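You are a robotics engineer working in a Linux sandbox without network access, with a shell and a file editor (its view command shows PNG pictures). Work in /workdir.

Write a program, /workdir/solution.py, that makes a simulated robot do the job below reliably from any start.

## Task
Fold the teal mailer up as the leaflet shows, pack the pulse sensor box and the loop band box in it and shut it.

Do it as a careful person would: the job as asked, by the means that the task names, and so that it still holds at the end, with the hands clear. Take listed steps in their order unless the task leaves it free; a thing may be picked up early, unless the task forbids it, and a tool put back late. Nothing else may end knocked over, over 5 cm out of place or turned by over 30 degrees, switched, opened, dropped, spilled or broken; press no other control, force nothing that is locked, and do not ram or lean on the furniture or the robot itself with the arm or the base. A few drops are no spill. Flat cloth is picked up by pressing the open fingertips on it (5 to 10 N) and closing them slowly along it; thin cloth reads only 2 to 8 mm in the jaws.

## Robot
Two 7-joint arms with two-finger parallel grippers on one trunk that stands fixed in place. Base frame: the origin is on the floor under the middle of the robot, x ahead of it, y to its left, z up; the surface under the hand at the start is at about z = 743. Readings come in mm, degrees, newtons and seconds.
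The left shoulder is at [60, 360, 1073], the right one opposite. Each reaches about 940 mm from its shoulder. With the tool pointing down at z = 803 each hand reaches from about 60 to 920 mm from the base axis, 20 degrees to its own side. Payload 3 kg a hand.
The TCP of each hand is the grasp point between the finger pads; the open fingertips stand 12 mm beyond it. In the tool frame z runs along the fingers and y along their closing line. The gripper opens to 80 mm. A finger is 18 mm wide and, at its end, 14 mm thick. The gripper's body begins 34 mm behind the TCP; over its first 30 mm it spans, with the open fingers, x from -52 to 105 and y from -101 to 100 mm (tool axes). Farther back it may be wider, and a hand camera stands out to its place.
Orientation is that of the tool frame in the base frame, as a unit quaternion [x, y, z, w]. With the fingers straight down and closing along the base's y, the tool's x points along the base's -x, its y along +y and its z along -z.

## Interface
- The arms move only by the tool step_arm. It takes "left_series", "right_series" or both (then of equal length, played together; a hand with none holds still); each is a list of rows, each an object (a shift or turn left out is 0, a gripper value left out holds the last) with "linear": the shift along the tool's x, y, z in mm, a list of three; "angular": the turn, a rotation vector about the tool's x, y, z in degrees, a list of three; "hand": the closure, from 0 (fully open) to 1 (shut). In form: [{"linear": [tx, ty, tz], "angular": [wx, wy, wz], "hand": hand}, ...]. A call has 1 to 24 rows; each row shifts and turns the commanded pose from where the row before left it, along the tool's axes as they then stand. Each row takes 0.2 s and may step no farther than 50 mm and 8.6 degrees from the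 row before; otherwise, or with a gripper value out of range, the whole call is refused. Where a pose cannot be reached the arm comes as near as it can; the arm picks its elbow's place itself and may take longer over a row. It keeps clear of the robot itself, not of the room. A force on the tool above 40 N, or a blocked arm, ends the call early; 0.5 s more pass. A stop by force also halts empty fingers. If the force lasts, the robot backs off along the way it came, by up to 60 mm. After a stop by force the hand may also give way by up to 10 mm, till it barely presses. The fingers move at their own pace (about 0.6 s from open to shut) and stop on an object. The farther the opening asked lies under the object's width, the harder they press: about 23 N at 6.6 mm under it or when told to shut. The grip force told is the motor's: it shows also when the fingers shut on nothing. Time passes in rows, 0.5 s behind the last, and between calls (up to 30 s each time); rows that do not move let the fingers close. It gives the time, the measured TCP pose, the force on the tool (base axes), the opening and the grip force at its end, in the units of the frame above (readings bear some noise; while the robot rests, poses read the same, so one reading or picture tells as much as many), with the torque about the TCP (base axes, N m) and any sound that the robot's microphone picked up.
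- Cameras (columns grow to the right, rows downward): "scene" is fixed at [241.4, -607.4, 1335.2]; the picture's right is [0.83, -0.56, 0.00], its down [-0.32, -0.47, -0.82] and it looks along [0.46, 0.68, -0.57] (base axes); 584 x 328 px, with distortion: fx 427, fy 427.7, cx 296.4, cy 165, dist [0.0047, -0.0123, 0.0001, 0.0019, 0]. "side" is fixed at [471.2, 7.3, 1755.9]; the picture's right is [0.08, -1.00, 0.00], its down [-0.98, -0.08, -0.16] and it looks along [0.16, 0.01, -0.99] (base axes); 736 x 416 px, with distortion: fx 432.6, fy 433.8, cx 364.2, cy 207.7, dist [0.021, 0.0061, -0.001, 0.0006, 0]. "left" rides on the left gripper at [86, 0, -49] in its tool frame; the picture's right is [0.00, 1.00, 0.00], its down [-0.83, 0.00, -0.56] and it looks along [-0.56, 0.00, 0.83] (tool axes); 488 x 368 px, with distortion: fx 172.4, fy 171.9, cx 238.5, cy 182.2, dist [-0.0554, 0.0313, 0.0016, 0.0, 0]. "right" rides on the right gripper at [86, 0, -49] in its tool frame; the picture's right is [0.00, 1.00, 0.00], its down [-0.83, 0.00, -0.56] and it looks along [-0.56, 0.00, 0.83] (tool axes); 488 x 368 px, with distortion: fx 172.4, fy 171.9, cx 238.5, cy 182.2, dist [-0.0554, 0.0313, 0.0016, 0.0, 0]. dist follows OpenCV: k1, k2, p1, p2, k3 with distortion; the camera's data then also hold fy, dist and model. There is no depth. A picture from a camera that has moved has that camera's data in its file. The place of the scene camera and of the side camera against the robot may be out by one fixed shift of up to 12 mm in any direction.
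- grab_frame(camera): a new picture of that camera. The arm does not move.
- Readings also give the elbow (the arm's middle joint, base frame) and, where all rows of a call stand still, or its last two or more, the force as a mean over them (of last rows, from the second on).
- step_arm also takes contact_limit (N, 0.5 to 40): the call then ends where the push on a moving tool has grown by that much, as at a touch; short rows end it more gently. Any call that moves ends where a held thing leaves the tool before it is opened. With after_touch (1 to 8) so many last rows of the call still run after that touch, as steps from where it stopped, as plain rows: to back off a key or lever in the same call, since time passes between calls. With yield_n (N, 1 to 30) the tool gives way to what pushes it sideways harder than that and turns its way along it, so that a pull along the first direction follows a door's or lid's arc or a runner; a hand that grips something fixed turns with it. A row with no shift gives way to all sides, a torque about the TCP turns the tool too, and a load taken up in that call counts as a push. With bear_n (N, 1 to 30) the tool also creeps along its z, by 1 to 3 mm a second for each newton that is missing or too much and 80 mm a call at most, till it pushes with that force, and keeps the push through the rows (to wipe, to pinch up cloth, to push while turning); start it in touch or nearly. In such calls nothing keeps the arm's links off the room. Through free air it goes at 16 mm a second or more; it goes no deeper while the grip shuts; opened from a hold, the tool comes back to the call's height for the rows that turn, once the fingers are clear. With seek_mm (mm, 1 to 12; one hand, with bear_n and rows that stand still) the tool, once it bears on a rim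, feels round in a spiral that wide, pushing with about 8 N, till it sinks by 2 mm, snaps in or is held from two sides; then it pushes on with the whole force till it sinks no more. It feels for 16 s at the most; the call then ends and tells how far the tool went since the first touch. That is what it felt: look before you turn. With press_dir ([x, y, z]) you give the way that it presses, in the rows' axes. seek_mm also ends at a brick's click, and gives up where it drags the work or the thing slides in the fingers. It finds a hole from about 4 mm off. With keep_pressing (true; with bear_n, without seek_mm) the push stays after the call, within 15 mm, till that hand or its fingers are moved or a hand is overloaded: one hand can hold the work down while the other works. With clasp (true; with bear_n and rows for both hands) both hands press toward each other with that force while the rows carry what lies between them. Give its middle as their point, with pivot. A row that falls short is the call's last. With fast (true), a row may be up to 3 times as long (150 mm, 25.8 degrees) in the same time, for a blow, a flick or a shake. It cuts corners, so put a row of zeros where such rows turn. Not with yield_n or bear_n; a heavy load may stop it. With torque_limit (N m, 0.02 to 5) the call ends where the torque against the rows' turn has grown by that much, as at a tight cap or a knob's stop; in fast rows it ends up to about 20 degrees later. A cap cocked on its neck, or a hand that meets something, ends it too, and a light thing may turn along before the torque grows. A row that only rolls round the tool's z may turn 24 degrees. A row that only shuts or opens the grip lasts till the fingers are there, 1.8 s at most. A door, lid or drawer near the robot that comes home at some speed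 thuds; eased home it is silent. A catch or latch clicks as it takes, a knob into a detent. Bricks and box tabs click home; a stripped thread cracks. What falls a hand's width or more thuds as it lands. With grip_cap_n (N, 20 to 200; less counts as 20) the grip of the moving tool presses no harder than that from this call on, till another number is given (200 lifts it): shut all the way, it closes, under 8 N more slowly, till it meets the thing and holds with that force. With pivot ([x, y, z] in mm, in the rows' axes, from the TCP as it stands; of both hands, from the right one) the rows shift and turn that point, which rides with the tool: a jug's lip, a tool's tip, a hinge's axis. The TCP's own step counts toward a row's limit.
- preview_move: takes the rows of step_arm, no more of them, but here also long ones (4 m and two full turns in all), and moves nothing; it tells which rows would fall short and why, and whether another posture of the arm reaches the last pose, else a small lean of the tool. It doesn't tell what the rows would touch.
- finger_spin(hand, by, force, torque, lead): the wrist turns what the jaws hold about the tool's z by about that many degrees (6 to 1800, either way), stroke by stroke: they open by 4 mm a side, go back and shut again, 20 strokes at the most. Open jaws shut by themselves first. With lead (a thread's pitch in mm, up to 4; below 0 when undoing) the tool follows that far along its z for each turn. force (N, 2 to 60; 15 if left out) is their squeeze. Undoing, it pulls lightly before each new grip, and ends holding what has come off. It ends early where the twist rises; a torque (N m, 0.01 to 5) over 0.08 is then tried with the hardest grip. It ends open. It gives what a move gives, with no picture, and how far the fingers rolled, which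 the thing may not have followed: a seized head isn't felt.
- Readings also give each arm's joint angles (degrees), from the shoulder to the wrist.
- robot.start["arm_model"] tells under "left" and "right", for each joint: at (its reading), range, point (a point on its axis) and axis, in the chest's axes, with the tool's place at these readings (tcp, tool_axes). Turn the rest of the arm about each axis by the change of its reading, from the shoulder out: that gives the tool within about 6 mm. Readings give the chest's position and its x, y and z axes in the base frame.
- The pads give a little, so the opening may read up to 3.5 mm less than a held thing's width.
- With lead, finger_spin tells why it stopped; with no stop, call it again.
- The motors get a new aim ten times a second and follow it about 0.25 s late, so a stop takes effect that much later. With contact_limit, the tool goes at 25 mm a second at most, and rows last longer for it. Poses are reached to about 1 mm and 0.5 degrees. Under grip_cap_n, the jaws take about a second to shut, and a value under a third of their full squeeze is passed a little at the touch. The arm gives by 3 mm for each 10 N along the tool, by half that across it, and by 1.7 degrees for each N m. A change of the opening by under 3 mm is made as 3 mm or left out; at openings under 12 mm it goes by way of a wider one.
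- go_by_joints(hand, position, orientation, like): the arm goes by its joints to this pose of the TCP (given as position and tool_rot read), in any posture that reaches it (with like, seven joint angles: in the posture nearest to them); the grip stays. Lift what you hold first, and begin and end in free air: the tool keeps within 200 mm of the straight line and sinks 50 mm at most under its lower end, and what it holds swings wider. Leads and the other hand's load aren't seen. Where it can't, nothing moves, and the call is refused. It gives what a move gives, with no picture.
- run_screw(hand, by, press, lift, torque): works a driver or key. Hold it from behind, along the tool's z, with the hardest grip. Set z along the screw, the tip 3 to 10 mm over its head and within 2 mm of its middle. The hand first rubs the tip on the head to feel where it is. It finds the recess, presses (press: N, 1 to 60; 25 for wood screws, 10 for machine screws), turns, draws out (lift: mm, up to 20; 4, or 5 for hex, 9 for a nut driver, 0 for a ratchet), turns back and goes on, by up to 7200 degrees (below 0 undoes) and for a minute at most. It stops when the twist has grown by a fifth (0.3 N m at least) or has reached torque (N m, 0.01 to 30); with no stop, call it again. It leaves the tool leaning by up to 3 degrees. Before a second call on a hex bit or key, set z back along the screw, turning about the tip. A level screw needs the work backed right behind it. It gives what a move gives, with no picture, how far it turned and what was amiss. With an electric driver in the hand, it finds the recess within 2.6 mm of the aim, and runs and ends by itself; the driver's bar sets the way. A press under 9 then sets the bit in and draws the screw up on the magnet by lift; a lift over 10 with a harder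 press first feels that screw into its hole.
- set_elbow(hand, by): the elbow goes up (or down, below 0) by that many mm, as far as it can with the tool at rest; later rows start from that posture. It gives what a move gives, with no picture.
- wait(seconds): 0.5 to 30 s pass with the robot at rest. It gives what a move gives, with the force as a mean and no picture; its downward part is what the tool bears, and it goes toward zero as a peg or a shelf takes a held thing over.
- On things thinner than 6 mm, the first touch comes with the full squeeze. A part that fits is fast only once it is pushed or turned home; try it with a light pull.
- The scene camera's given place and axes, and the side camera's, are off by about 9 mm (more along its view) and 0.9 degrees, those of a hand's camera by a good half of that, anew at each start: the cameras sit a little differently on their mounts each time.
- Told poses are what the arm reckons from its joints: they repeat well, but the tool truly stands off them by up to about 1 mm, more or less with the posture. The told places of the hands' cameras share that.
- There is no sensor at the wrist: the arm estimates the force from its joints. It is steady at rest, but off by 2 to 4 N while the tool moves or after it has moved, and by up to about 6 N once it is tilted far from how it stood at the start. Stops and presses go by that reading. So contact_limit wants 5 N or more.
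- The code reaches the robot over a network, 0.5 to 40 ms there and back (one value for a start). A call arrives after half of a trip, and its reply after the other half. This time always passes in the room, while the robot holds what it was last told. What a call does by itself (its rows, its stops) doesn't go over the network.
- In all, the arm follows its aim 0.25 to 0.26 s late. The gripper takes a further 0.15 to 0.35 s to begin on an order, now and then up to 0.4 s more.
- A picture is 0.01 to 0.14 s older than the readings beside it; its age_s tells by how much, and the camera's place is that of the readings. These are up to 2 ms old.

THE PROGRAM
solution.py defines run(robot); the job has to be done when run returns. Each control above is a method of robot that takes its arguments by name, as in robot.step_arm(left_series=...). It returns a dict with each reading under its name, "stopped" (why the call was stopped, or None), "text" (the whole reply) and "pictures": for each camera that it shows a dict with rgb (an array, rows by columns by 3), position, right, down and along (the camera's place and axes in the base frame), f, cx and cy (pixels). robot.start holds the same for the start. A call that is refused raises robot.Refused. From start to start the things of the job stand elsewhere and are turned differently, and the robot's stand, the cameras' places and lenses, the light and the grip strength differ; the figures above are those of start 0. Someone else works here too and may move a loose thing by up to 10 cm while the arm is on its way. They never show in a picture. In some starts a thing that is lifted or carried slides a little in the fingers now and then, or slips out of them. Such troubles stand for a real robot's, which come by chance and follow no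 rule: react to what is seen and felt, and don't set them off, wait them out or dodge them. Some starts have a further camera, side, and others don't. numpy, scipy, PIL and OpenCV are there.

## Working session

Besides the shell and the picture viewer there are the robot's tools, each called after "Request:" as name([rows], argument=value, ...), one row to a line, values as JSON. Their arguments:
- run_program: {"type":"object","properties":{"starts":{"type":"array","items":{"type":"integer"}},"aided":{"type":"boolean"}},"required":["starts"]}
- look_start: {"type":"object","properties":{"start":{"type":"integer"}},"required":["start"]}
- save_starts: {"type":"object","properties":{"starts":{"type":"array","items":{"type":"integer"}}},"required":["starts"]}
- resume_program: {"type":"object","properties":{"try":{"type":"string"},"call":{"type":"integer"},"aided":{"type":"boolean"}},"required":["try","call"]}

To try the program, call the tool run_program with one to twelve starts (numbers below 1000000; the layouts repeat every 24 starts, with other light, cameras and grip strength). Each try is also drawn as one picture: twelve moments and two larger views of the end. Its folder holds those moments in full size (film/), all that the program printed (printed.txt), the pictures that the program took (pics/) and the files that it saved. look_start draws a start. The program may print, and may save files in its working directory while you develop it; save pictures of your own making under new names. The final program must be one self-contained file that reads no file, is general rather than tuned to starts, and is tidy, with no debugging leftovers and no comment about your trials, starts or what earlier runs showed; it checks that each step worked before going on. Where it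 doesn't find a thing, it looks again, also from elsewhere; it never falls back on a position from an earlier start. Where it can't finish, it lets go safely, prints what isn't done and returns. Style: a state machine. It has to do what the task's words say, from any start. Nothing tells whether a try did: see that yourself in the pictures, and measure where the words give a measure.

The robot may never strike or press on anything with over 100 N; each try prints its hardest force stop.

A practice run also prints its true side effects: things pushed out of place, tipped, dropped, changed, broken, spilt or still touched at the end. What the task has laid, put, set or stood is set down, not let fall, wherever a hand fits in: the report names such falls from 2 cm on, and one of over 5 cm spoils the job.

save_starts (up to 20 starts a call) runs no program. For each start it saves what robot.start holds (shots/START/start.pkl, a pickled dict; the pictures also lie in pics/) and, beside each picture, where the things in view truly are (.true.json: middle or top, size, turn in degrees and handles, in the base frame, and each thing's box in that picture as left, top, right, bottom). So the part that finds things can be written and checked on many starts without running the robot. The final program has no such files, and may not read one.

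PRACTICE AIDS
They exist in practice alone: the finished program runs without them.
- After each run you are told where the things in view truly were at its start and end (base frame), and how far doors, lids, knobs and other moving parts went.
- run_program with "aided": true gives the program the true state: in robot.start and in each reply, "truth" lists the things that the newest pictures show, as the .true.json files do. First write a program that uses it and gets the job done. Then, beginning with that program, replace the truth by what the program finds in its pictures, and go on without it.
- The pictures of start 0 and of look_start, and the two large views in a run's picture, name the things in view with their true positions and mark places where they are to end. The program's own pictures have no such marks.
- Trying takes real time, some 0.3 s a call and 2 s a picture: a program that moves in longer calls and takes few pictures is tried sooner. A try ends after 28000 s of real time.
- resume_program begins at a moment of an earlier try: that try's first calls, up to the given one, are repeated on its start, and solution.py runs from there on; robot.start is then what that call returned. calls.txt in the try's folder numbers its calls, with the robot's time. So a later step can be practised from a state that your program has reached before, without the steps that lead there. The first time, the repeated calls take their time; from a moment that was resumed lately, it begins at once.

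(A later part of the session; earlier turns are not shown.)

View /workdir/view/side_0.png

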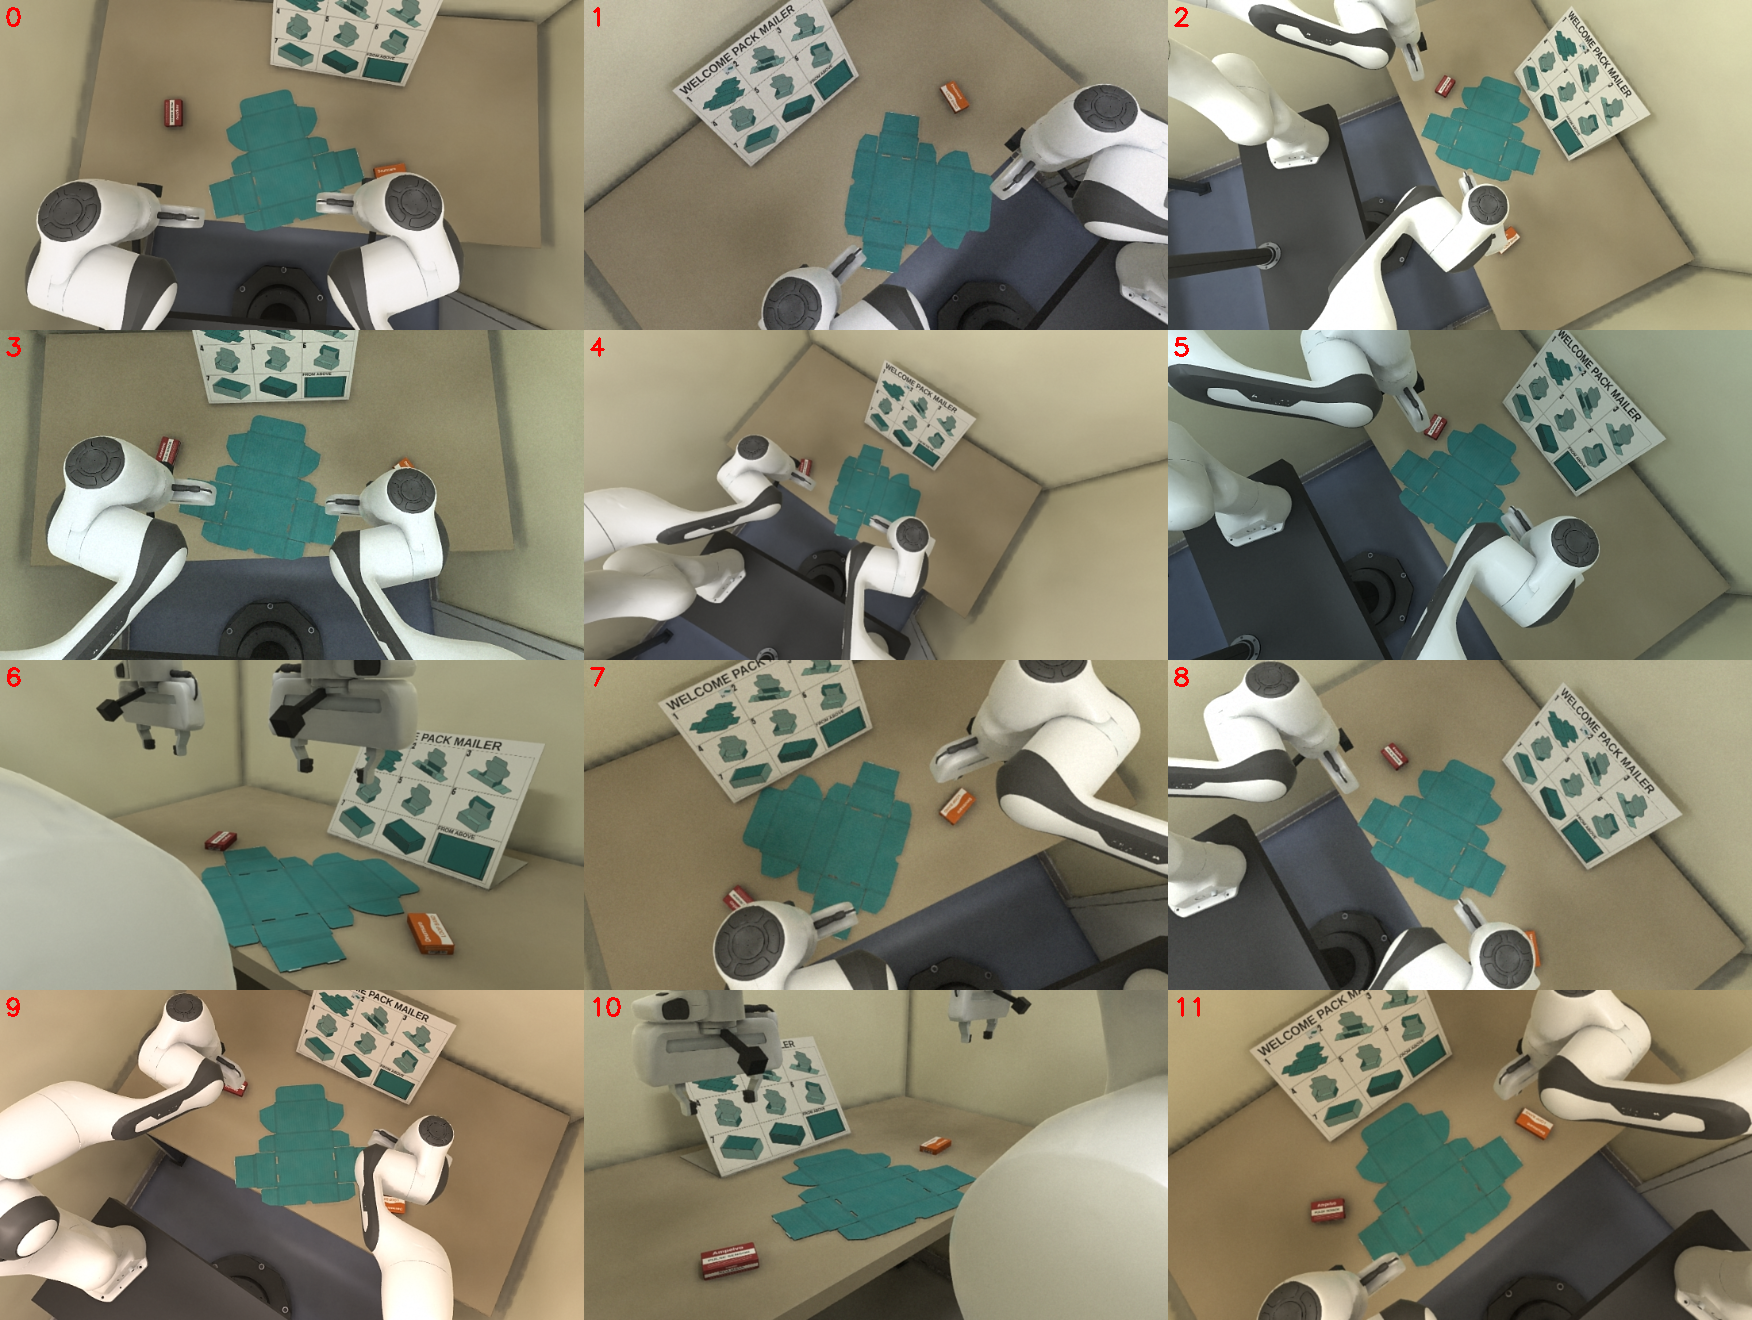

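View /workdir/view/side_1.png

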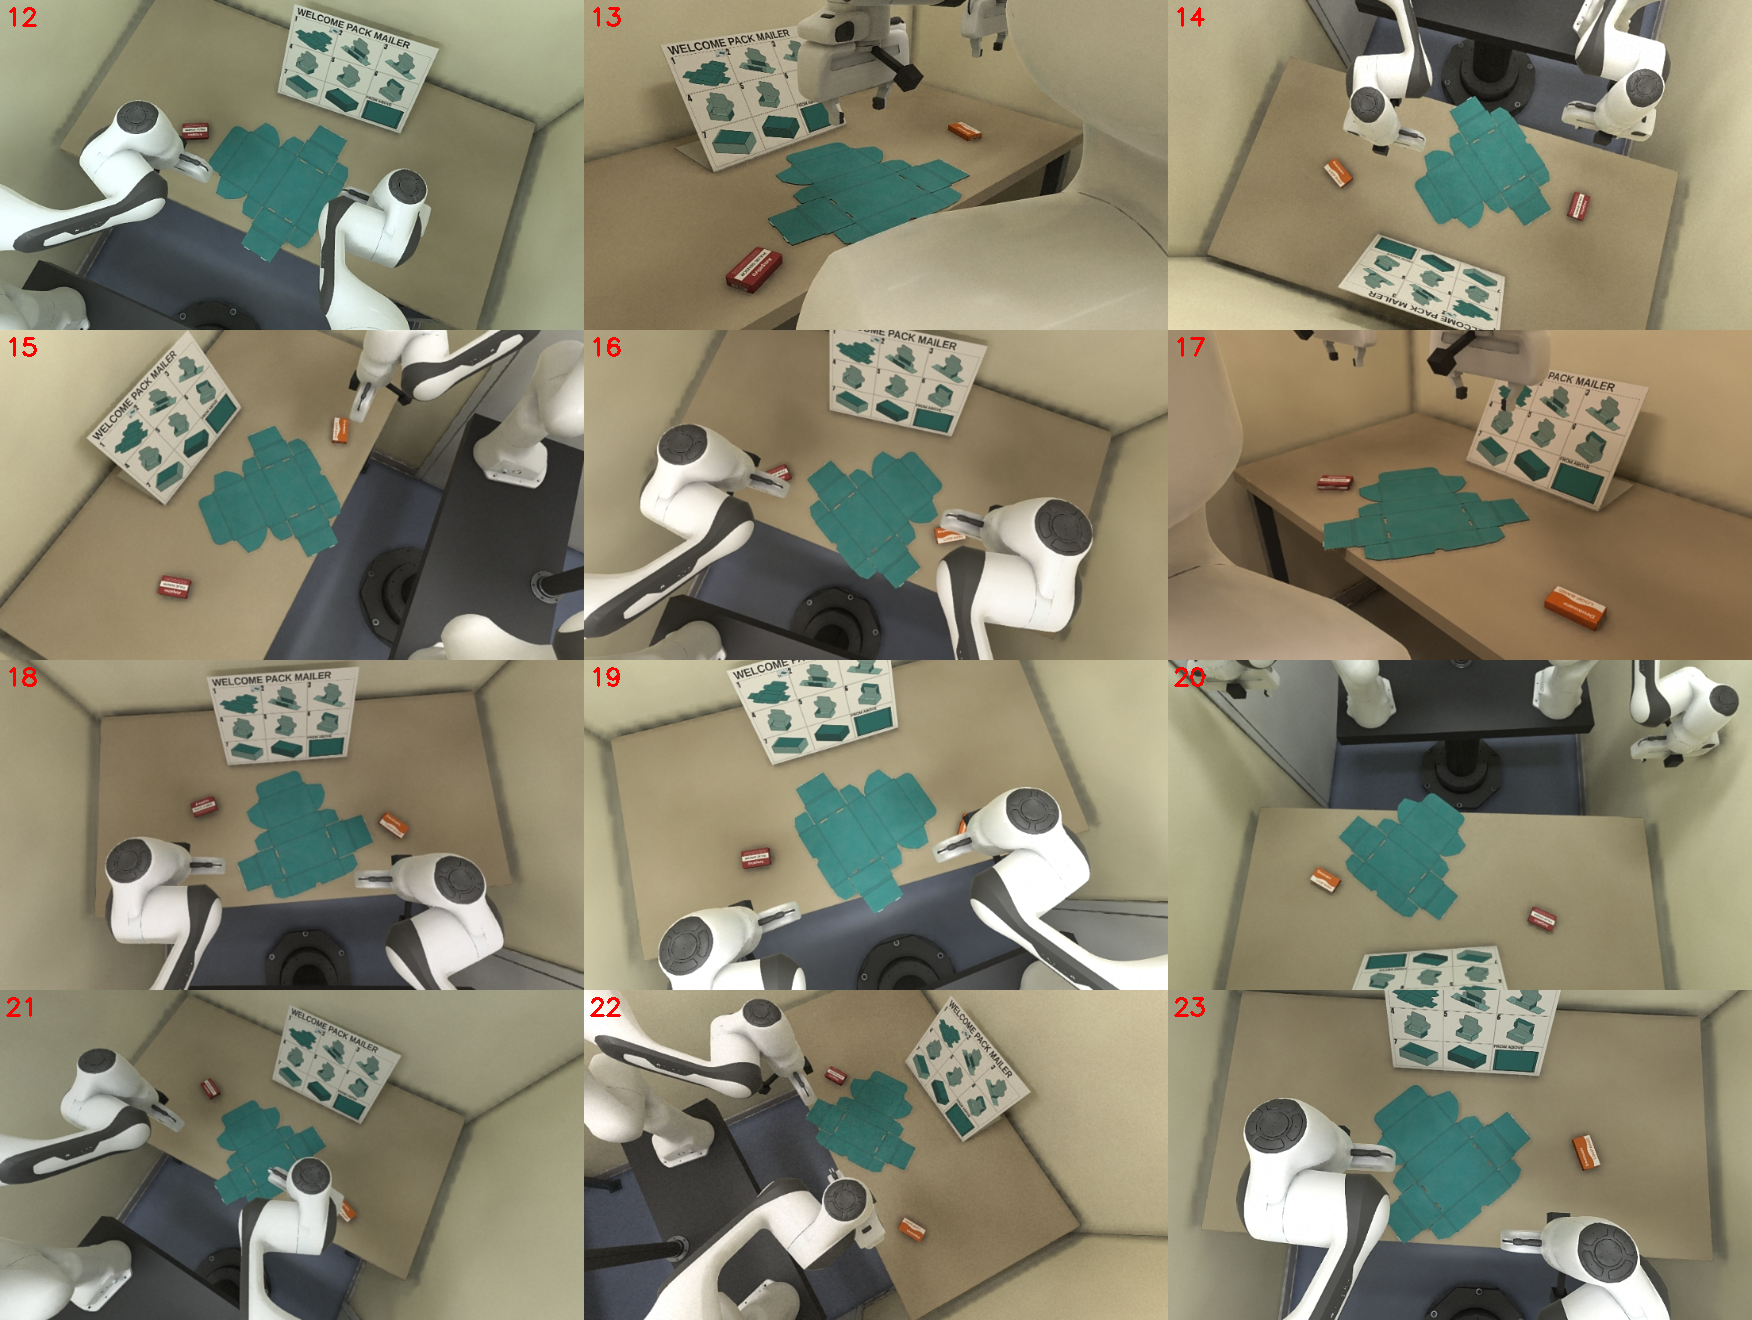

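```bash
cd /workdir; cat > dev/up.py <<'E'
import pickle,numpy as np,cv2,sys
st=pickle.load(open(f'shots/6/start.pkl','rb'))
im=st['pictures']['side']['rgb'][...,::-1]
cv2.imwrite('view/a.png',cv2.resize(im[70:416,220:736],None,fx=3,fy=3,interpolation=cv2.INTER_CUBIC))
E
python3 dev/up.py
```

```text
(no output)
```

View /workdir/view/a.png

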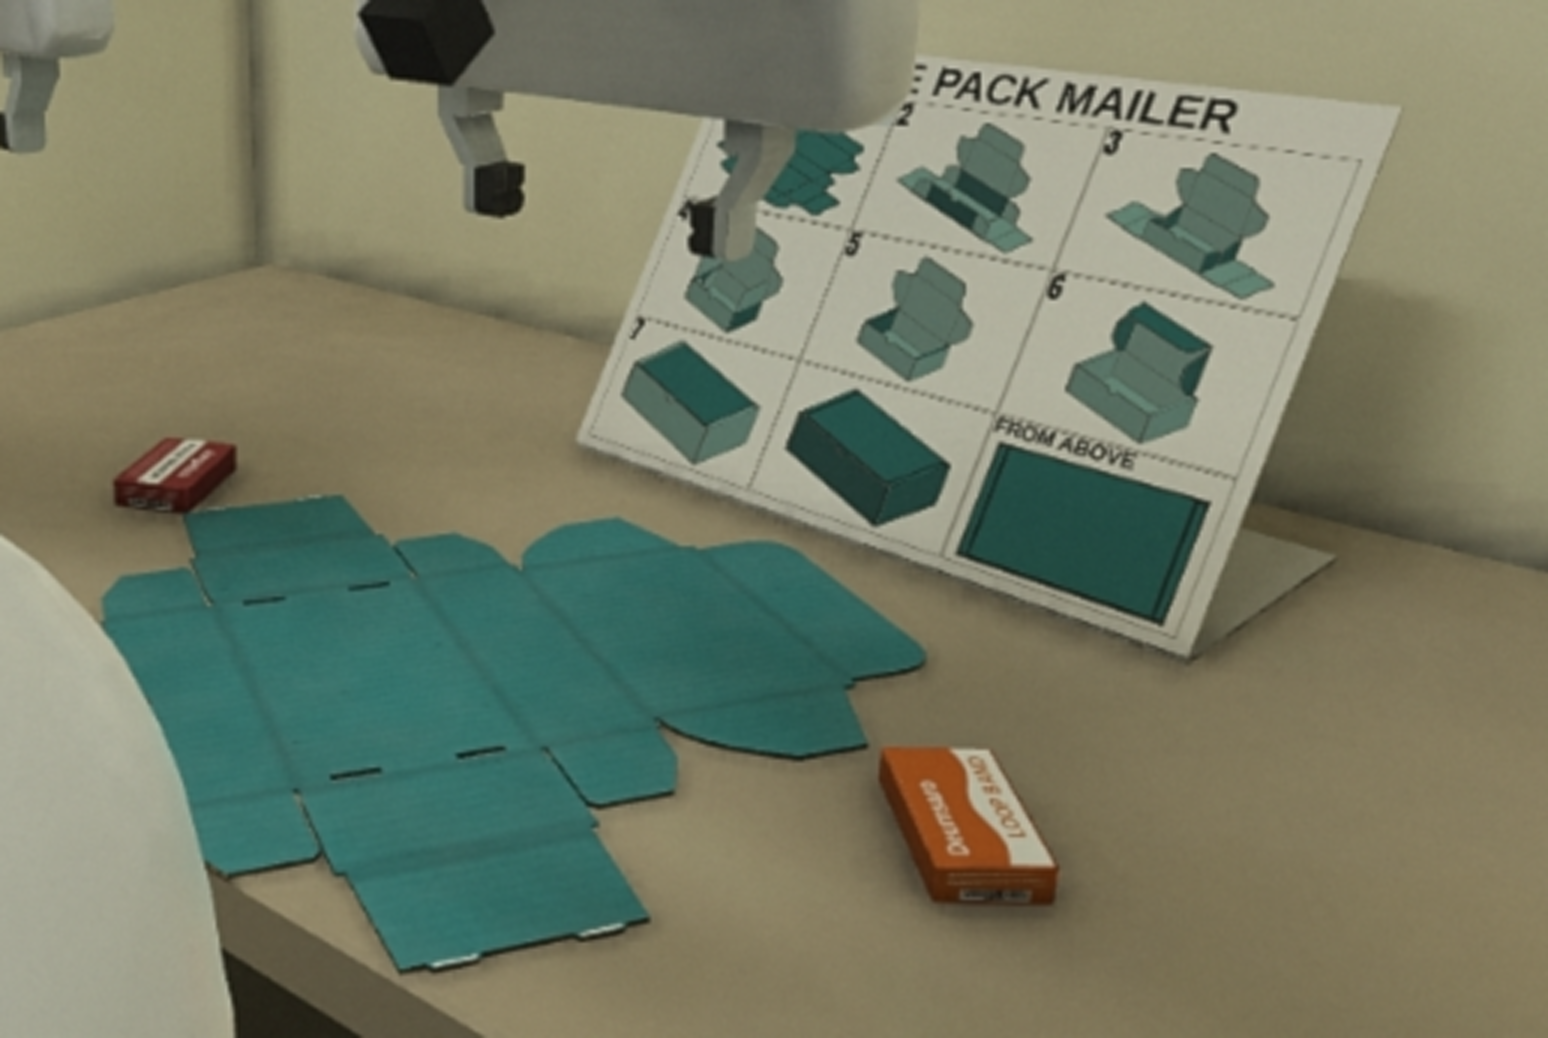

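View /workdir/view/scene_0.png

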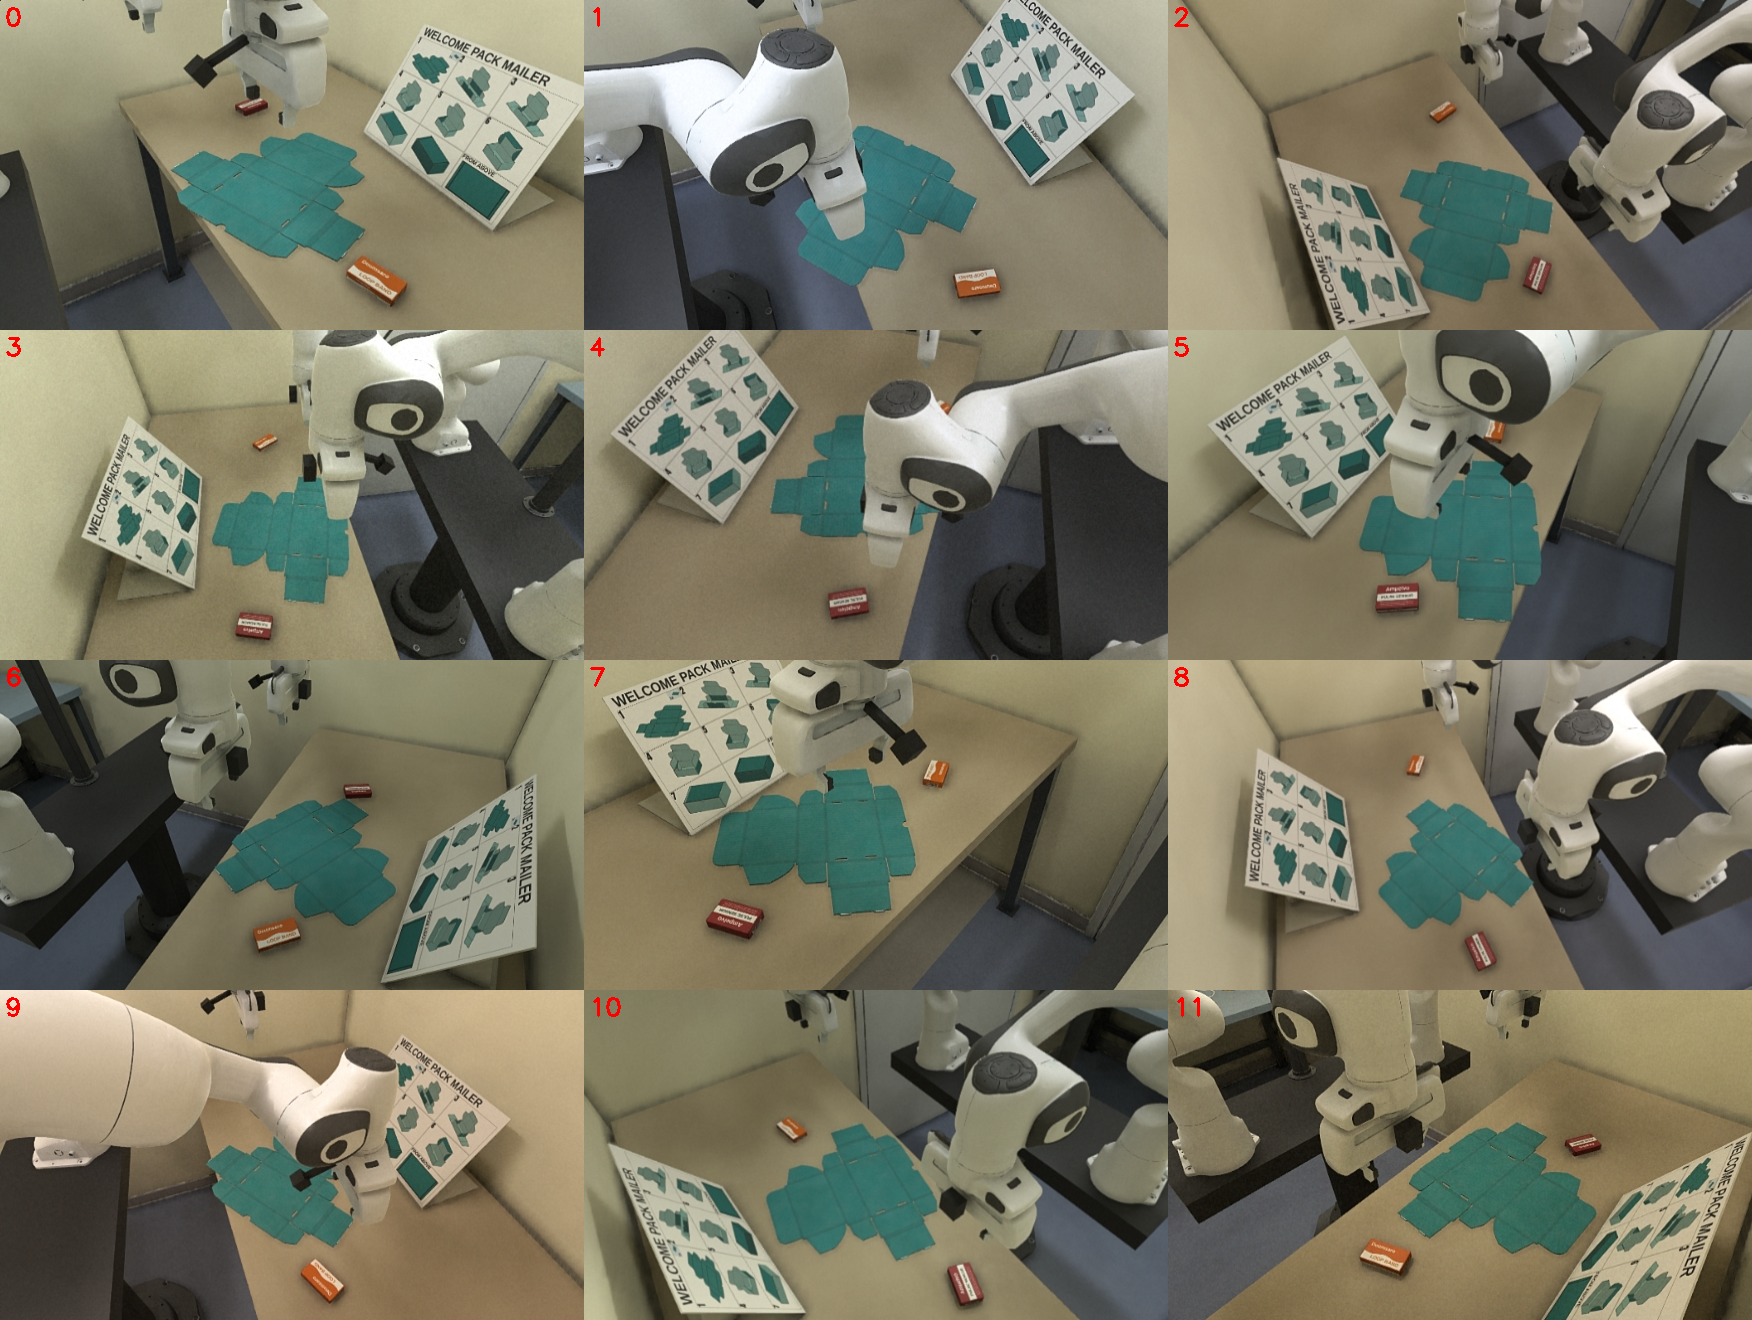

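```bash
cd /workdir; cat > dev/tri.py <<'E'
import pickle,numpy as np,cv2,sys
st=pickle.load(open(f'shots/0/start.pkl','rb'))
def ray(p,u,v):
    K=np.array([[p['f'],0,p['cx']],[0,p['fy'],p['cy']],[0,0,1]])
    n=cv2.undistortPoints(np.array([[[u,v]]],float),K,np.array(p['dist']))[0,0]
    return p['right']*n[0]+p['down']*n[1]+p['along']
def hit(p,u,v,z):
    d=ray(p,u,v);return p['position']+d*(z-p['position'][2])/d[2]
p=st['pictures']['side']
for uv in [(341,81),(510,109),(680,311),(200,278),(677,28),(137,0),(103,225)]: print(uv,hit(p,*uv,743).round())
E
python3 dev/tri.py
cat > solution.py <<'E'
import numpy as np, pickle, time
from scipy.spatial.transform import Rotation as Rot
def run(robot):
    s=robot.start
    print({k:v for k,v in s.items() if k in('truth',)})
    cur={h:(np.array(s[h+'_position']),Rot.from_quat(s[h+'_tool_rot'])) for h in('left','right')}
    def go(h,p,R,hand=None):
        p0,R0=cur[h]; p=np.array(p,float)
        rv=(R0.inv()*R).as_rotvec(degrees=True)
        n=int(max(1,np.ceil(np.linalg.norm(p-p0)/40),np.ceil(np.linalg.norm(rv)/8)))
        rows=[]
        for i in range(n):
            Ri=R0*Rot.from_rotvec(rv*i/n,degrees=True)
            r={'linear':Ri.inv().apply((p-p0)/n).tolist(),'angular':(rv/n).tolist()}
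            if hand is not None:r['hand']=hand
            rows.append(r)
        t=time.time()
        r=robot.step_arm(**{h+'_series':rows})
        print('took',time.time()-t, list(r.keys()), list(r.get('pictures',{})))
        print('aim',p,R.as_quat()); print(r['text'])
        cur[h]=(p,R)
    D=Rot.from_quat([0,1,0,0])
    pics=[]
    def pic(c):
        t=time.time()
        r=robot.grab_frame(camera=c); pics.append(r['pictures'][c]); print('pic',time.time()-t,list(r.keys()))
        return r
    go('right',[860,-130,960],Rot.from_euler('y',-25,degrees=True)*D)
    r=pic('right'); print(r['text']); print(r.get('truth'))
    go('right',[900,-30,1020],Rot.from_euler('y',-25,degrees=True)*D)
    pic('right')
    go('right',[620,-80,900],Rot.from_euler('y',25,degrees=True)*D)
    pic('right')
    go('right',[760,60,900],Rot.from_euler('y',20,degrees=True)*D)
    r=pic('right');print(r.get('truth'))
    go('right',[500,-200,1000],D,1)
    go('left',[560,100,900],Rot.from_euler('y',25,degrees=True)*D)
    pic('left')
    go('left',[500,100,930],Rot.from_euler('z',-90,degrees=True)*Rot.from_euler('y',-45,degrees=True)*D)
    pic('left')
    pickle.dump(pics,open('pics.pkl','wb'))
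E
```

```text
(341, 81) [944. 102. 743.]
(510, 109) [ 904. -317.  743.]
(680, 311) [ 453. -707.  743.]
(200, 278) [439. 384. 743.]
(677, 28) [1143. -720.  743.]
(137, 0) [1116.  636.  743.]
(103, 225) [543. 626. 743.]
```

Request:
run_program(starts=[0], aided=true)

```text
start 0: the program ran to its end; ended at 17 s after 13 calls; force stops 0; side effects: none; picture: runs/003_start0/film.png
truly, at the start (base frame, mm): teal mailer middle [568.0, 10.0, 745.0], turned -70.0 degrees; pulse sensor box middle [747.0, 370.0, 752.0], turned -172.0 degrees; teal mailer inside top [572.0, 12.0, 746.0], turned -70.0 degrees; loop band box middle [621.0, -292.0, 752.0], turned -76.0 degrees; teal mailer right front ear middle [527.0, -131.0, 745.0], turned to -0.0 degrees (shut 90.0, open 0.0); teal mailer right outer wall middle [611.0, -111.0, 745.0], turned to -0.0 degrees (shut 90.0, open 0.0); teal mailer right wall top middle [622.0, -143.0, 745.0], turned to 0.0 degrees (shut 90.0, open 0.0); teal mailer left inner wall middle [502.0, 195.0, 745.0], turned to 0.0 degrees (shut 90.0, open 0.0); teal mailer right inner wall middle [633.0, -174.0, 745.0], turned to 0.0 degrees (shut 90.0, open 0.0); teal mailer front wall middle [486.0, -18.0, 745.0], turned to 0.0 degrees (shut 90.0, open 0.0); teal mailer left wall top middle [514.0, 164.0, 745.0], turned to 0.0 degrees (shut 90.0, open 0.0); teal mailer left outer wall middle [525.0, 132.0, 745.0], turned to -0.0 degrees (shut 90.0, open 0.0); teal mailer left front ear middle [447.0, 95.0, 745.0], turned to -0.0 degrees (shut 90.0, open 0.0); teal mailer right back ear middle [689.0, -74.0, 745.0], turned to 0.0 degrees (shut 90.0, open 0.0); teal mailer left back ear middle [609.0, 152.0, 745.0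], turned to 0.0 degrees (shut 90.0, open 0.0); teal mailer back wall middle [650.0, 40.0, 745.0], turned to -0.0 degrees (shut 90.0, open 0.0)
truly, at the end (base frame, mm): teal mailer middle [568.0, 10.0, 745.0], turned -70.0 degrees; pulse sensor box middle [747.0, 370.0, 752.0], turned -172.0 degrees; teal mailer inside top [572.0, 12.0, 746.0], turned -70.0 degrees; loop band box middle [621.0, -292.0, 752.0], turned -76.0 degrees; teal mailer left outer wall middle [525.0, 132.0, 745.0], turned to -0.0 degrees (shut 90.0, open 0.0); teal mailer left front ear middle [447.0, 95.0, 745.0], turned to -0.0 degrees (shut 90.0, open 0.0); teal mailer left wall top middle [514.0, 164.0, 745.0], turned to 0.0 degrees (shut 90.0, open 0.0); teal mailer left inner wall middle [502.0, 195.0, 745.0], turned to 0.0 degrees (shut 90.0, open 0.0); teal mailer front wall middle [486.0, -18.0, 745.0], turned to 0.0 degrees (shut 90.0, open 0.0); teal mailer left back ear middle [609.0, 152.0, 745.0], turned to 0.0 degrees (shut 90.0, open 0.0); teal mailer back wall middle [650.0, 40.0, 745.0], turned to -0.0 degrees (shut 90.0, open 0.0); teal mailer left lid wing middle [695.0, 171.0, 745.0], turned to 0.0 degrees (shut 90.0, open 0.0); teal mailer right front ear middle [527.0, -131.0, 745.0], turned to -0.0 degrees (shut 90.0, open 0.0); teal mailer lid middle [731.0, 68.0, 745.0], turned to -0.0 degrees (shut 90.0, open 0.0); teal mailer right outer wall middle [611.0, -111.0, 745.0], turned to -0.0 degrees (shut 90.0, open 0.0); teal mailer right back ear middle [689.0, -74.0, 745.0], turned to 0.0 degrees (shut 90.0, open 0.0)
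truly, parts that move: teal mailer right front ear turns from 90 (shut) to 0 (open) degrees: -0 at the start, -0 to -0 on the way, -0 at the end; teal mailer right outer wall turns from 90 (shut) to 0 (open) degrees: -0 at the start, -0 to -0 on the way, -0 at the end; teal mailer right wall top turns from 90 (shut) to 0 (open) degrees: 0 at the start, 0 to 0 on the way, 0 at the end; teal mailer left inner wall turns from 90 (shut) to 0 (open) degrees: 0 at the start, 0 to 0 on the way, 0 at the end; teal mailer right inner wall turns from 90 (shut) to 0 (open) degrees: 0 at the start, 0 to 0 on the way, 0 at the end; teal mailer front wall turns from 90 (shut) to 0 (open) degrees: 0 at the start, 0 to 0 on the way, 0 at the end; teal mailer left wall top turns from 90 (shut) to 0 (open) degrees: 0 at the start, 0 to 0 on the way, 0 at the end; teal mailer left outer wall turns from 90 (shut) to 0 (open) degrees: -0 at the start, -0 to -0 on the way, -0 at the end
_gripper_width', 'right_grip_force', 'right_joint angles', 'right_elbow', "left joints allow a turn about the tool's z of", 'chest position', 'chest axes', 'truth', 'pictures'] []
aim [560. 100. 900.] [ 0.          0.97629601  0.         -0.21643961]
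clock: 13.2
left_position: [559.6, 99.7, 900.5]
left_tool_rot: [0.0, 0.977, 0.001, -0.215]
left_force: [-1.5, -0.2, -0.7]
left_wrist_torque: [-0.1, 0.19, -0.12]
left_gripper_width: 79.9
left_grip_force: 0.0
left_joint angles: [11.9, 28.2, 14.0, 104.0, 4.1, 71.2, 23.5]
left_elbow: [271.0, 294.9, 1314.0]
right_position: [448.8, -271.1, 986.2]
right_tool_rot: [-0.001, 1.0, 0.002, -0.011]
right_force: [-0.1, 1.6, 0.4]
right_wrist_torque: [-0.17, -0.05, -0.08]
right_gripper_width: 0.0
right_grip_force: 18.3
right_joint angles: [1.7, -18.5, 11.3, 151.5, 5.4, 48.0, 8.5]
right_elbow: [36.0, -345.0, 1398.2]
left joints allow a turn about the tool's z of: [270.0, -100.0]
chest position: [-0.2, 0.3, 1072.9]
chest axes: [[1.0, -0.0001, 0.0003], [0.0001, 1.0, -0.0001], [-0.0003, 0.0001, 1.0]]
pic 0.5844390392303467 ['stopped', 'text', 'taken', 'truth', 'pictures']
took 1.3693046569824219 ['stopped', 'text', 'clock', 'left_position', 'left_tool_rot', 'left_force', 'left_wrist_torque', 'left_gripper_width', 'left_grip_force', 'left_joint angles', 'left_elbow', 'right_position', 'right_tool_rot', 'right_force', 'right_wrist_torque', 'right_gripper_width', 'right_grip_force', 'right_joint angles', 'right_elbow', "left joints allow a turn about the tool's z of", 'chest position', 'chest axes', 'truth', 'pictures'] []
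aim [500. 100. 930.] [ 0.65328148  0.65328148 -0.27059805  0.27059805]
clock: 16.7
left_position: [500.3, 99.6, 930.2]
left_tool_rot: [0.654, 0.653, -0.269, 0.271]
left_force: [-0.2, 0.6, -0.6]
left_wrist_torque: [-0.27, -0.02, -0.12]
left_gripper_width: 79.9
left_grip_force: 0.0
left_joint angles: [-14.9, 6.5, 37.8, 139.6, 70.8, 39.4, -127.0]
left_elbow: [169.9, 336.9, 1380.0]
right_position: [449.1, -271.2, 986.0]
right_tool_rot: [-0.001, 1.0, 0.002, -0.011]
right_force: [-1.0, -0.1, -1.2]
right_wrist_torque: [-0.02, -0.12, -0.03]
right_gripper_width: 0.0
right_grip_force: 18.2
right_joint angles: [1.7, -18.5, 11.3, 151.5, 5.4, 48.0, 8.5]
right_elbow: [36.0, -345.0, 1398.2]
left joints allow a turn about the tool's z of: [80.0, -240.0]
chest position: [0.1, 0.1, 1072.9]
chest axes: [[1.0, 0.0, 0.0], [0.0, 1.0, 0.0001], [0.0, -0.0001, 1.0]]
pic 0.43217968940734863 ['stopped', 'text', 'taken', 'truth', 'pictures']
```

```bash
cd /workdir; ls -R runs | head -60; cat runs/003_start0/calls.txt | cut -c1-300; grep -v "^\[{" runs/003_start0/printed.txt | cut -c1-250 | sed -n 2,140p | grep -v -E "chest|left_"
```

```text
runs:
003_start0

runs/003_start0:
calls.txt
film
film.png
pics
pics.pkl
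printed.txt
solution.py

runs/003_start0/film:
00_0s.png
01_0s.png
02_7s.png
03_7s.png
04_7s.png
05_7s.png
06_13s.png
07_13s.png
08_13s.png
09_13s.png
10_17s.png
11_17s.png

runs/003_start0/pics:
000_left.json
000_left.png
000_right.json
000_right.png
000_scene.json
000_scene.png
000_side.json
000_side.png
002_right.json
002_right.png
004_right.json
004_right.png
007_right.json
007_right.png
009_right.json
009_right.png
013_left.json
013_left.png
015_left.json
015_left.png
1 2.6 s step_arm
2 2.6 s grab_frame
3 4.0 s step_arm
4 4.0 s grab_frame
5 6.6 s step_arm
6 6.6 s grab_frame
7 8.2 s step_arm
8 8.2 s grab_frame
9 11.3 s step_arm
10 13.2 s step_arm
11 13.3 s grab_frame
12 16.7 s step_arm
13 16.8 s grab_frame
aim [ 860. -130.  960.] [0.         0.97629601 0.         0.21643961]
clock: 2.6
right_position: [859.2, -130.6, 960.3]
right_tool_rot: [0.0, 0.977, 0.001, 0.213]
right_force: [-1.4, 0.4, -0.2]
right_wrist_torque: [0.0, -0.19, 0.06]
right_gripper_width: 79.9
right_grip_force: 0.0
right_joint angles: [16.7, 48.3, 0.2, 69.6, -11.2, 38.9, 24.0]
right_elbow: [337.9, -276.0, 1222.0]
right joints allow a turn about the tool's z of: [110.0, -250.0]
pic 0.42816925048828125 ['stopped', 'text', 'taken', 'truth', 'pictures']
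taken
aim [ 900.  -30. 1020.] [0.         0.97629601 0.         0.21643961]
clock: 4.0
right_position: [884.9, -62.8, 1000.4]
right_tool_rot: [0.0, 0.977, 0.001, 0.215]
right_force: [0.5, -1.4, -0.4]
right_wrist_torque: [0.13, -0.1, 0.12]
right_gripper_width: 79.9
right_grip_force: 0.2
right_joint angles: [21.4, 68.6, -0.1, 27.1, -9.8, 61.3, 24.3]
right_elbow: [362.0, -242.3, 1111.1]
right hand out of reach, approached as far as the arm can: row 3 (row 3: the arm is stretched; short by 10.0 mm and 0.0 degrees)
right joints allow a turn about the tool's z of: [100.0, -230.0]
pic 0.35155677795410156 ['stopped', 'text', 'taken', 'truth', 'pictures']
aim [620. -80. 900.] [ 0.          0.97629601  0.         -0.21643961]
clock: 6.6
right_position: [605.3, -112.2, 880.5]
right_tool_rot: [0.0, 0.976, 0.001, -0.217]
right_force: [-0.5, -0.4, -0.8]
right_wrist_torque: [0.03, -0.07, -0.09]
right_gripper_width: 79.9
right_grip_force: 0.1
right_joint angles: [9.0, 36.3, 15.2, 94.1, 0.8, 73.8, 22.8]
right_elbow: [304.9, -299.0, 1280.2]
right joints allow a turn about the tool's z of: [100.0, -260.0]
pic 0.5410966873168945 ['stopped', 'text', 'taken', 'truth', 'pictures']
aim [760.  60. 900.] [ 0.          0.98480775  0.         -0.17364818]
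clock: 8.2
right_position: [706.6, -10.7, 879.8]
right_tool_rot: [0.0, 0.982, 0.003, -0.187]
right_force: [-1.6, -1.1, 0.3]
right_wrist_torque: [0.02, -0.24, -0.09]
right_gripper_width: 79.9
right_grip_force: 0.1
right_joint angles: [22.0, 72.6, 12.5, 28.4, -1.9, 98.5, 27.9]
right_elbow: [354.9, -222.1, 1091.0]
right hand out of reach, approached as far as the arm can: row 4 (row 4: the arm is stretched; short by 15.0 mm and 0.0 degrees)
right joints allow a turn about the tool's z of: [90.0, -240.0]
pic 0.4067089557647705 ['stopped', 'text', 'taken', 'truth', 'pictures']
aim [ 500. -200. 1000.] [0. 1. 0. 0.]
clock: 11.3
right_position: [448.7, -271.7, 985.4]
right_tool_rot: [-0.001, 1.0, 0.003, -0.011]
right_force: [0.4, -0.7, 0.0]
right_wrist_torque: [0.1, 0.0, -0.11]
right_gripper_width: 0.0
right_grip_force: 18.1
right_joint angles: [1.7, -18.6, 11.2, 151.8, 5.6, 47.8, 8.3]
right_elbow: [36.0, -345.0, 1398.2]
right joints allow a turn about the tool's z of: [150.0, -230.0]
aim [560. 100. 900.] [ 0.          0.97629601  0.         -0.21643961]
clock: 13.2
right_position: [448.8, -271.1, 986.2]
right_tool_rot: [-0.001, 1.0, 0.002, -0.011]
right_force: [-0.1, 1.6, 0.4]
right_wrist_torque: [-0.17, -0.05, -0.08]
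right_gripper_width: 0.0
right_grip_force: 18.3
right_joint angles: [1.7, -18.5, 11.3, 151.5, 5.4, 48.0, 8.5]
right_elbow: [36.0, -345.0, 1398.2]
left joints allow a turn about the tool's z of: [270.0, -100.0]
```

View /workdir/runs/003_start0/film.png

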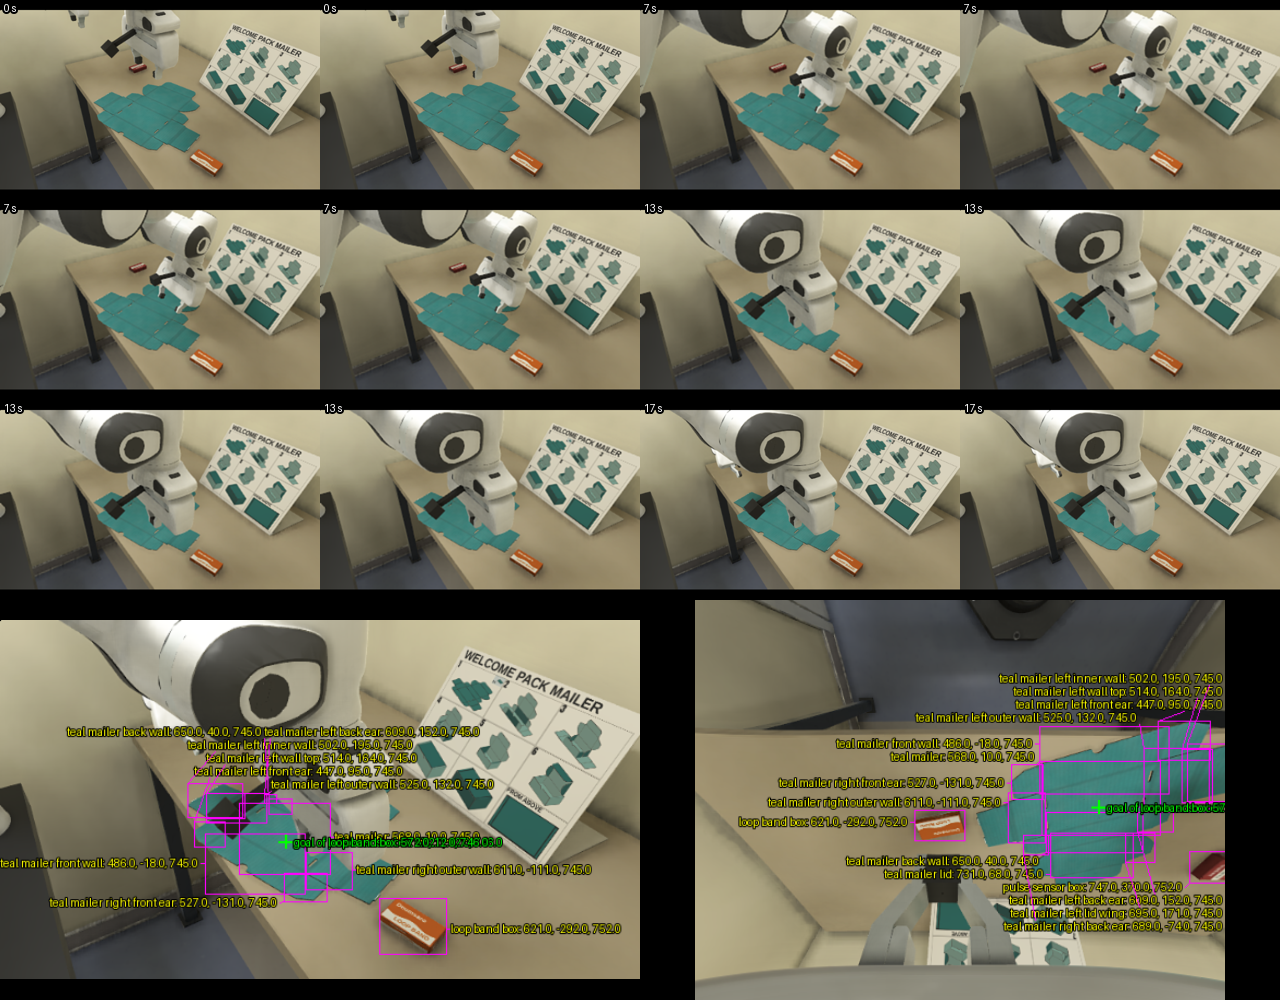

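```bash
cd /workdir; cat > dev/m.py <<'E'
"""montage: m.py out cols scale files..."""
import cv2,sys,numpy as np,os
out,cols,sc=sys.argv[1],int(sys.argv[2]),float(sys.argv[3])
ims=[]
for f in sys.argv[4:]:
    im=cv2.imread(f)
    if 'left' in f or 'right' in f: im=im[::-1,::-1]
    im=cv2.resize(im,None,fx=sc,fy=sc,interpolation=cv2.INTER_CUBIC if sc>1 else cv2.INTER_AREA)
    cv2.putText(im,os.path.basename(f)[:-4],(4,16),0,0.55,(0,0,255),2)
    ims.append(im)
h=max(i.shape[0] for i in ims);w=max(i.shape[1] for i in ims)
rows=-(-len(ims)//cols)
M=np.zeros((rows*h,cols*w,3),np.uint8)
for k,i in enumerate(ims): M[k//cols*h:k//cols*h+i.shape[0],k%cols*w:k%cols*w+i.shape[1]]=i
cv2.imwrite(out,M)
E
python3 dev/m.py view/a.png 2 1.9 runs/003_start0/pics/00[247]_right.png runs/003_start0/pics/013_left.png
```

```text
(no output)
```

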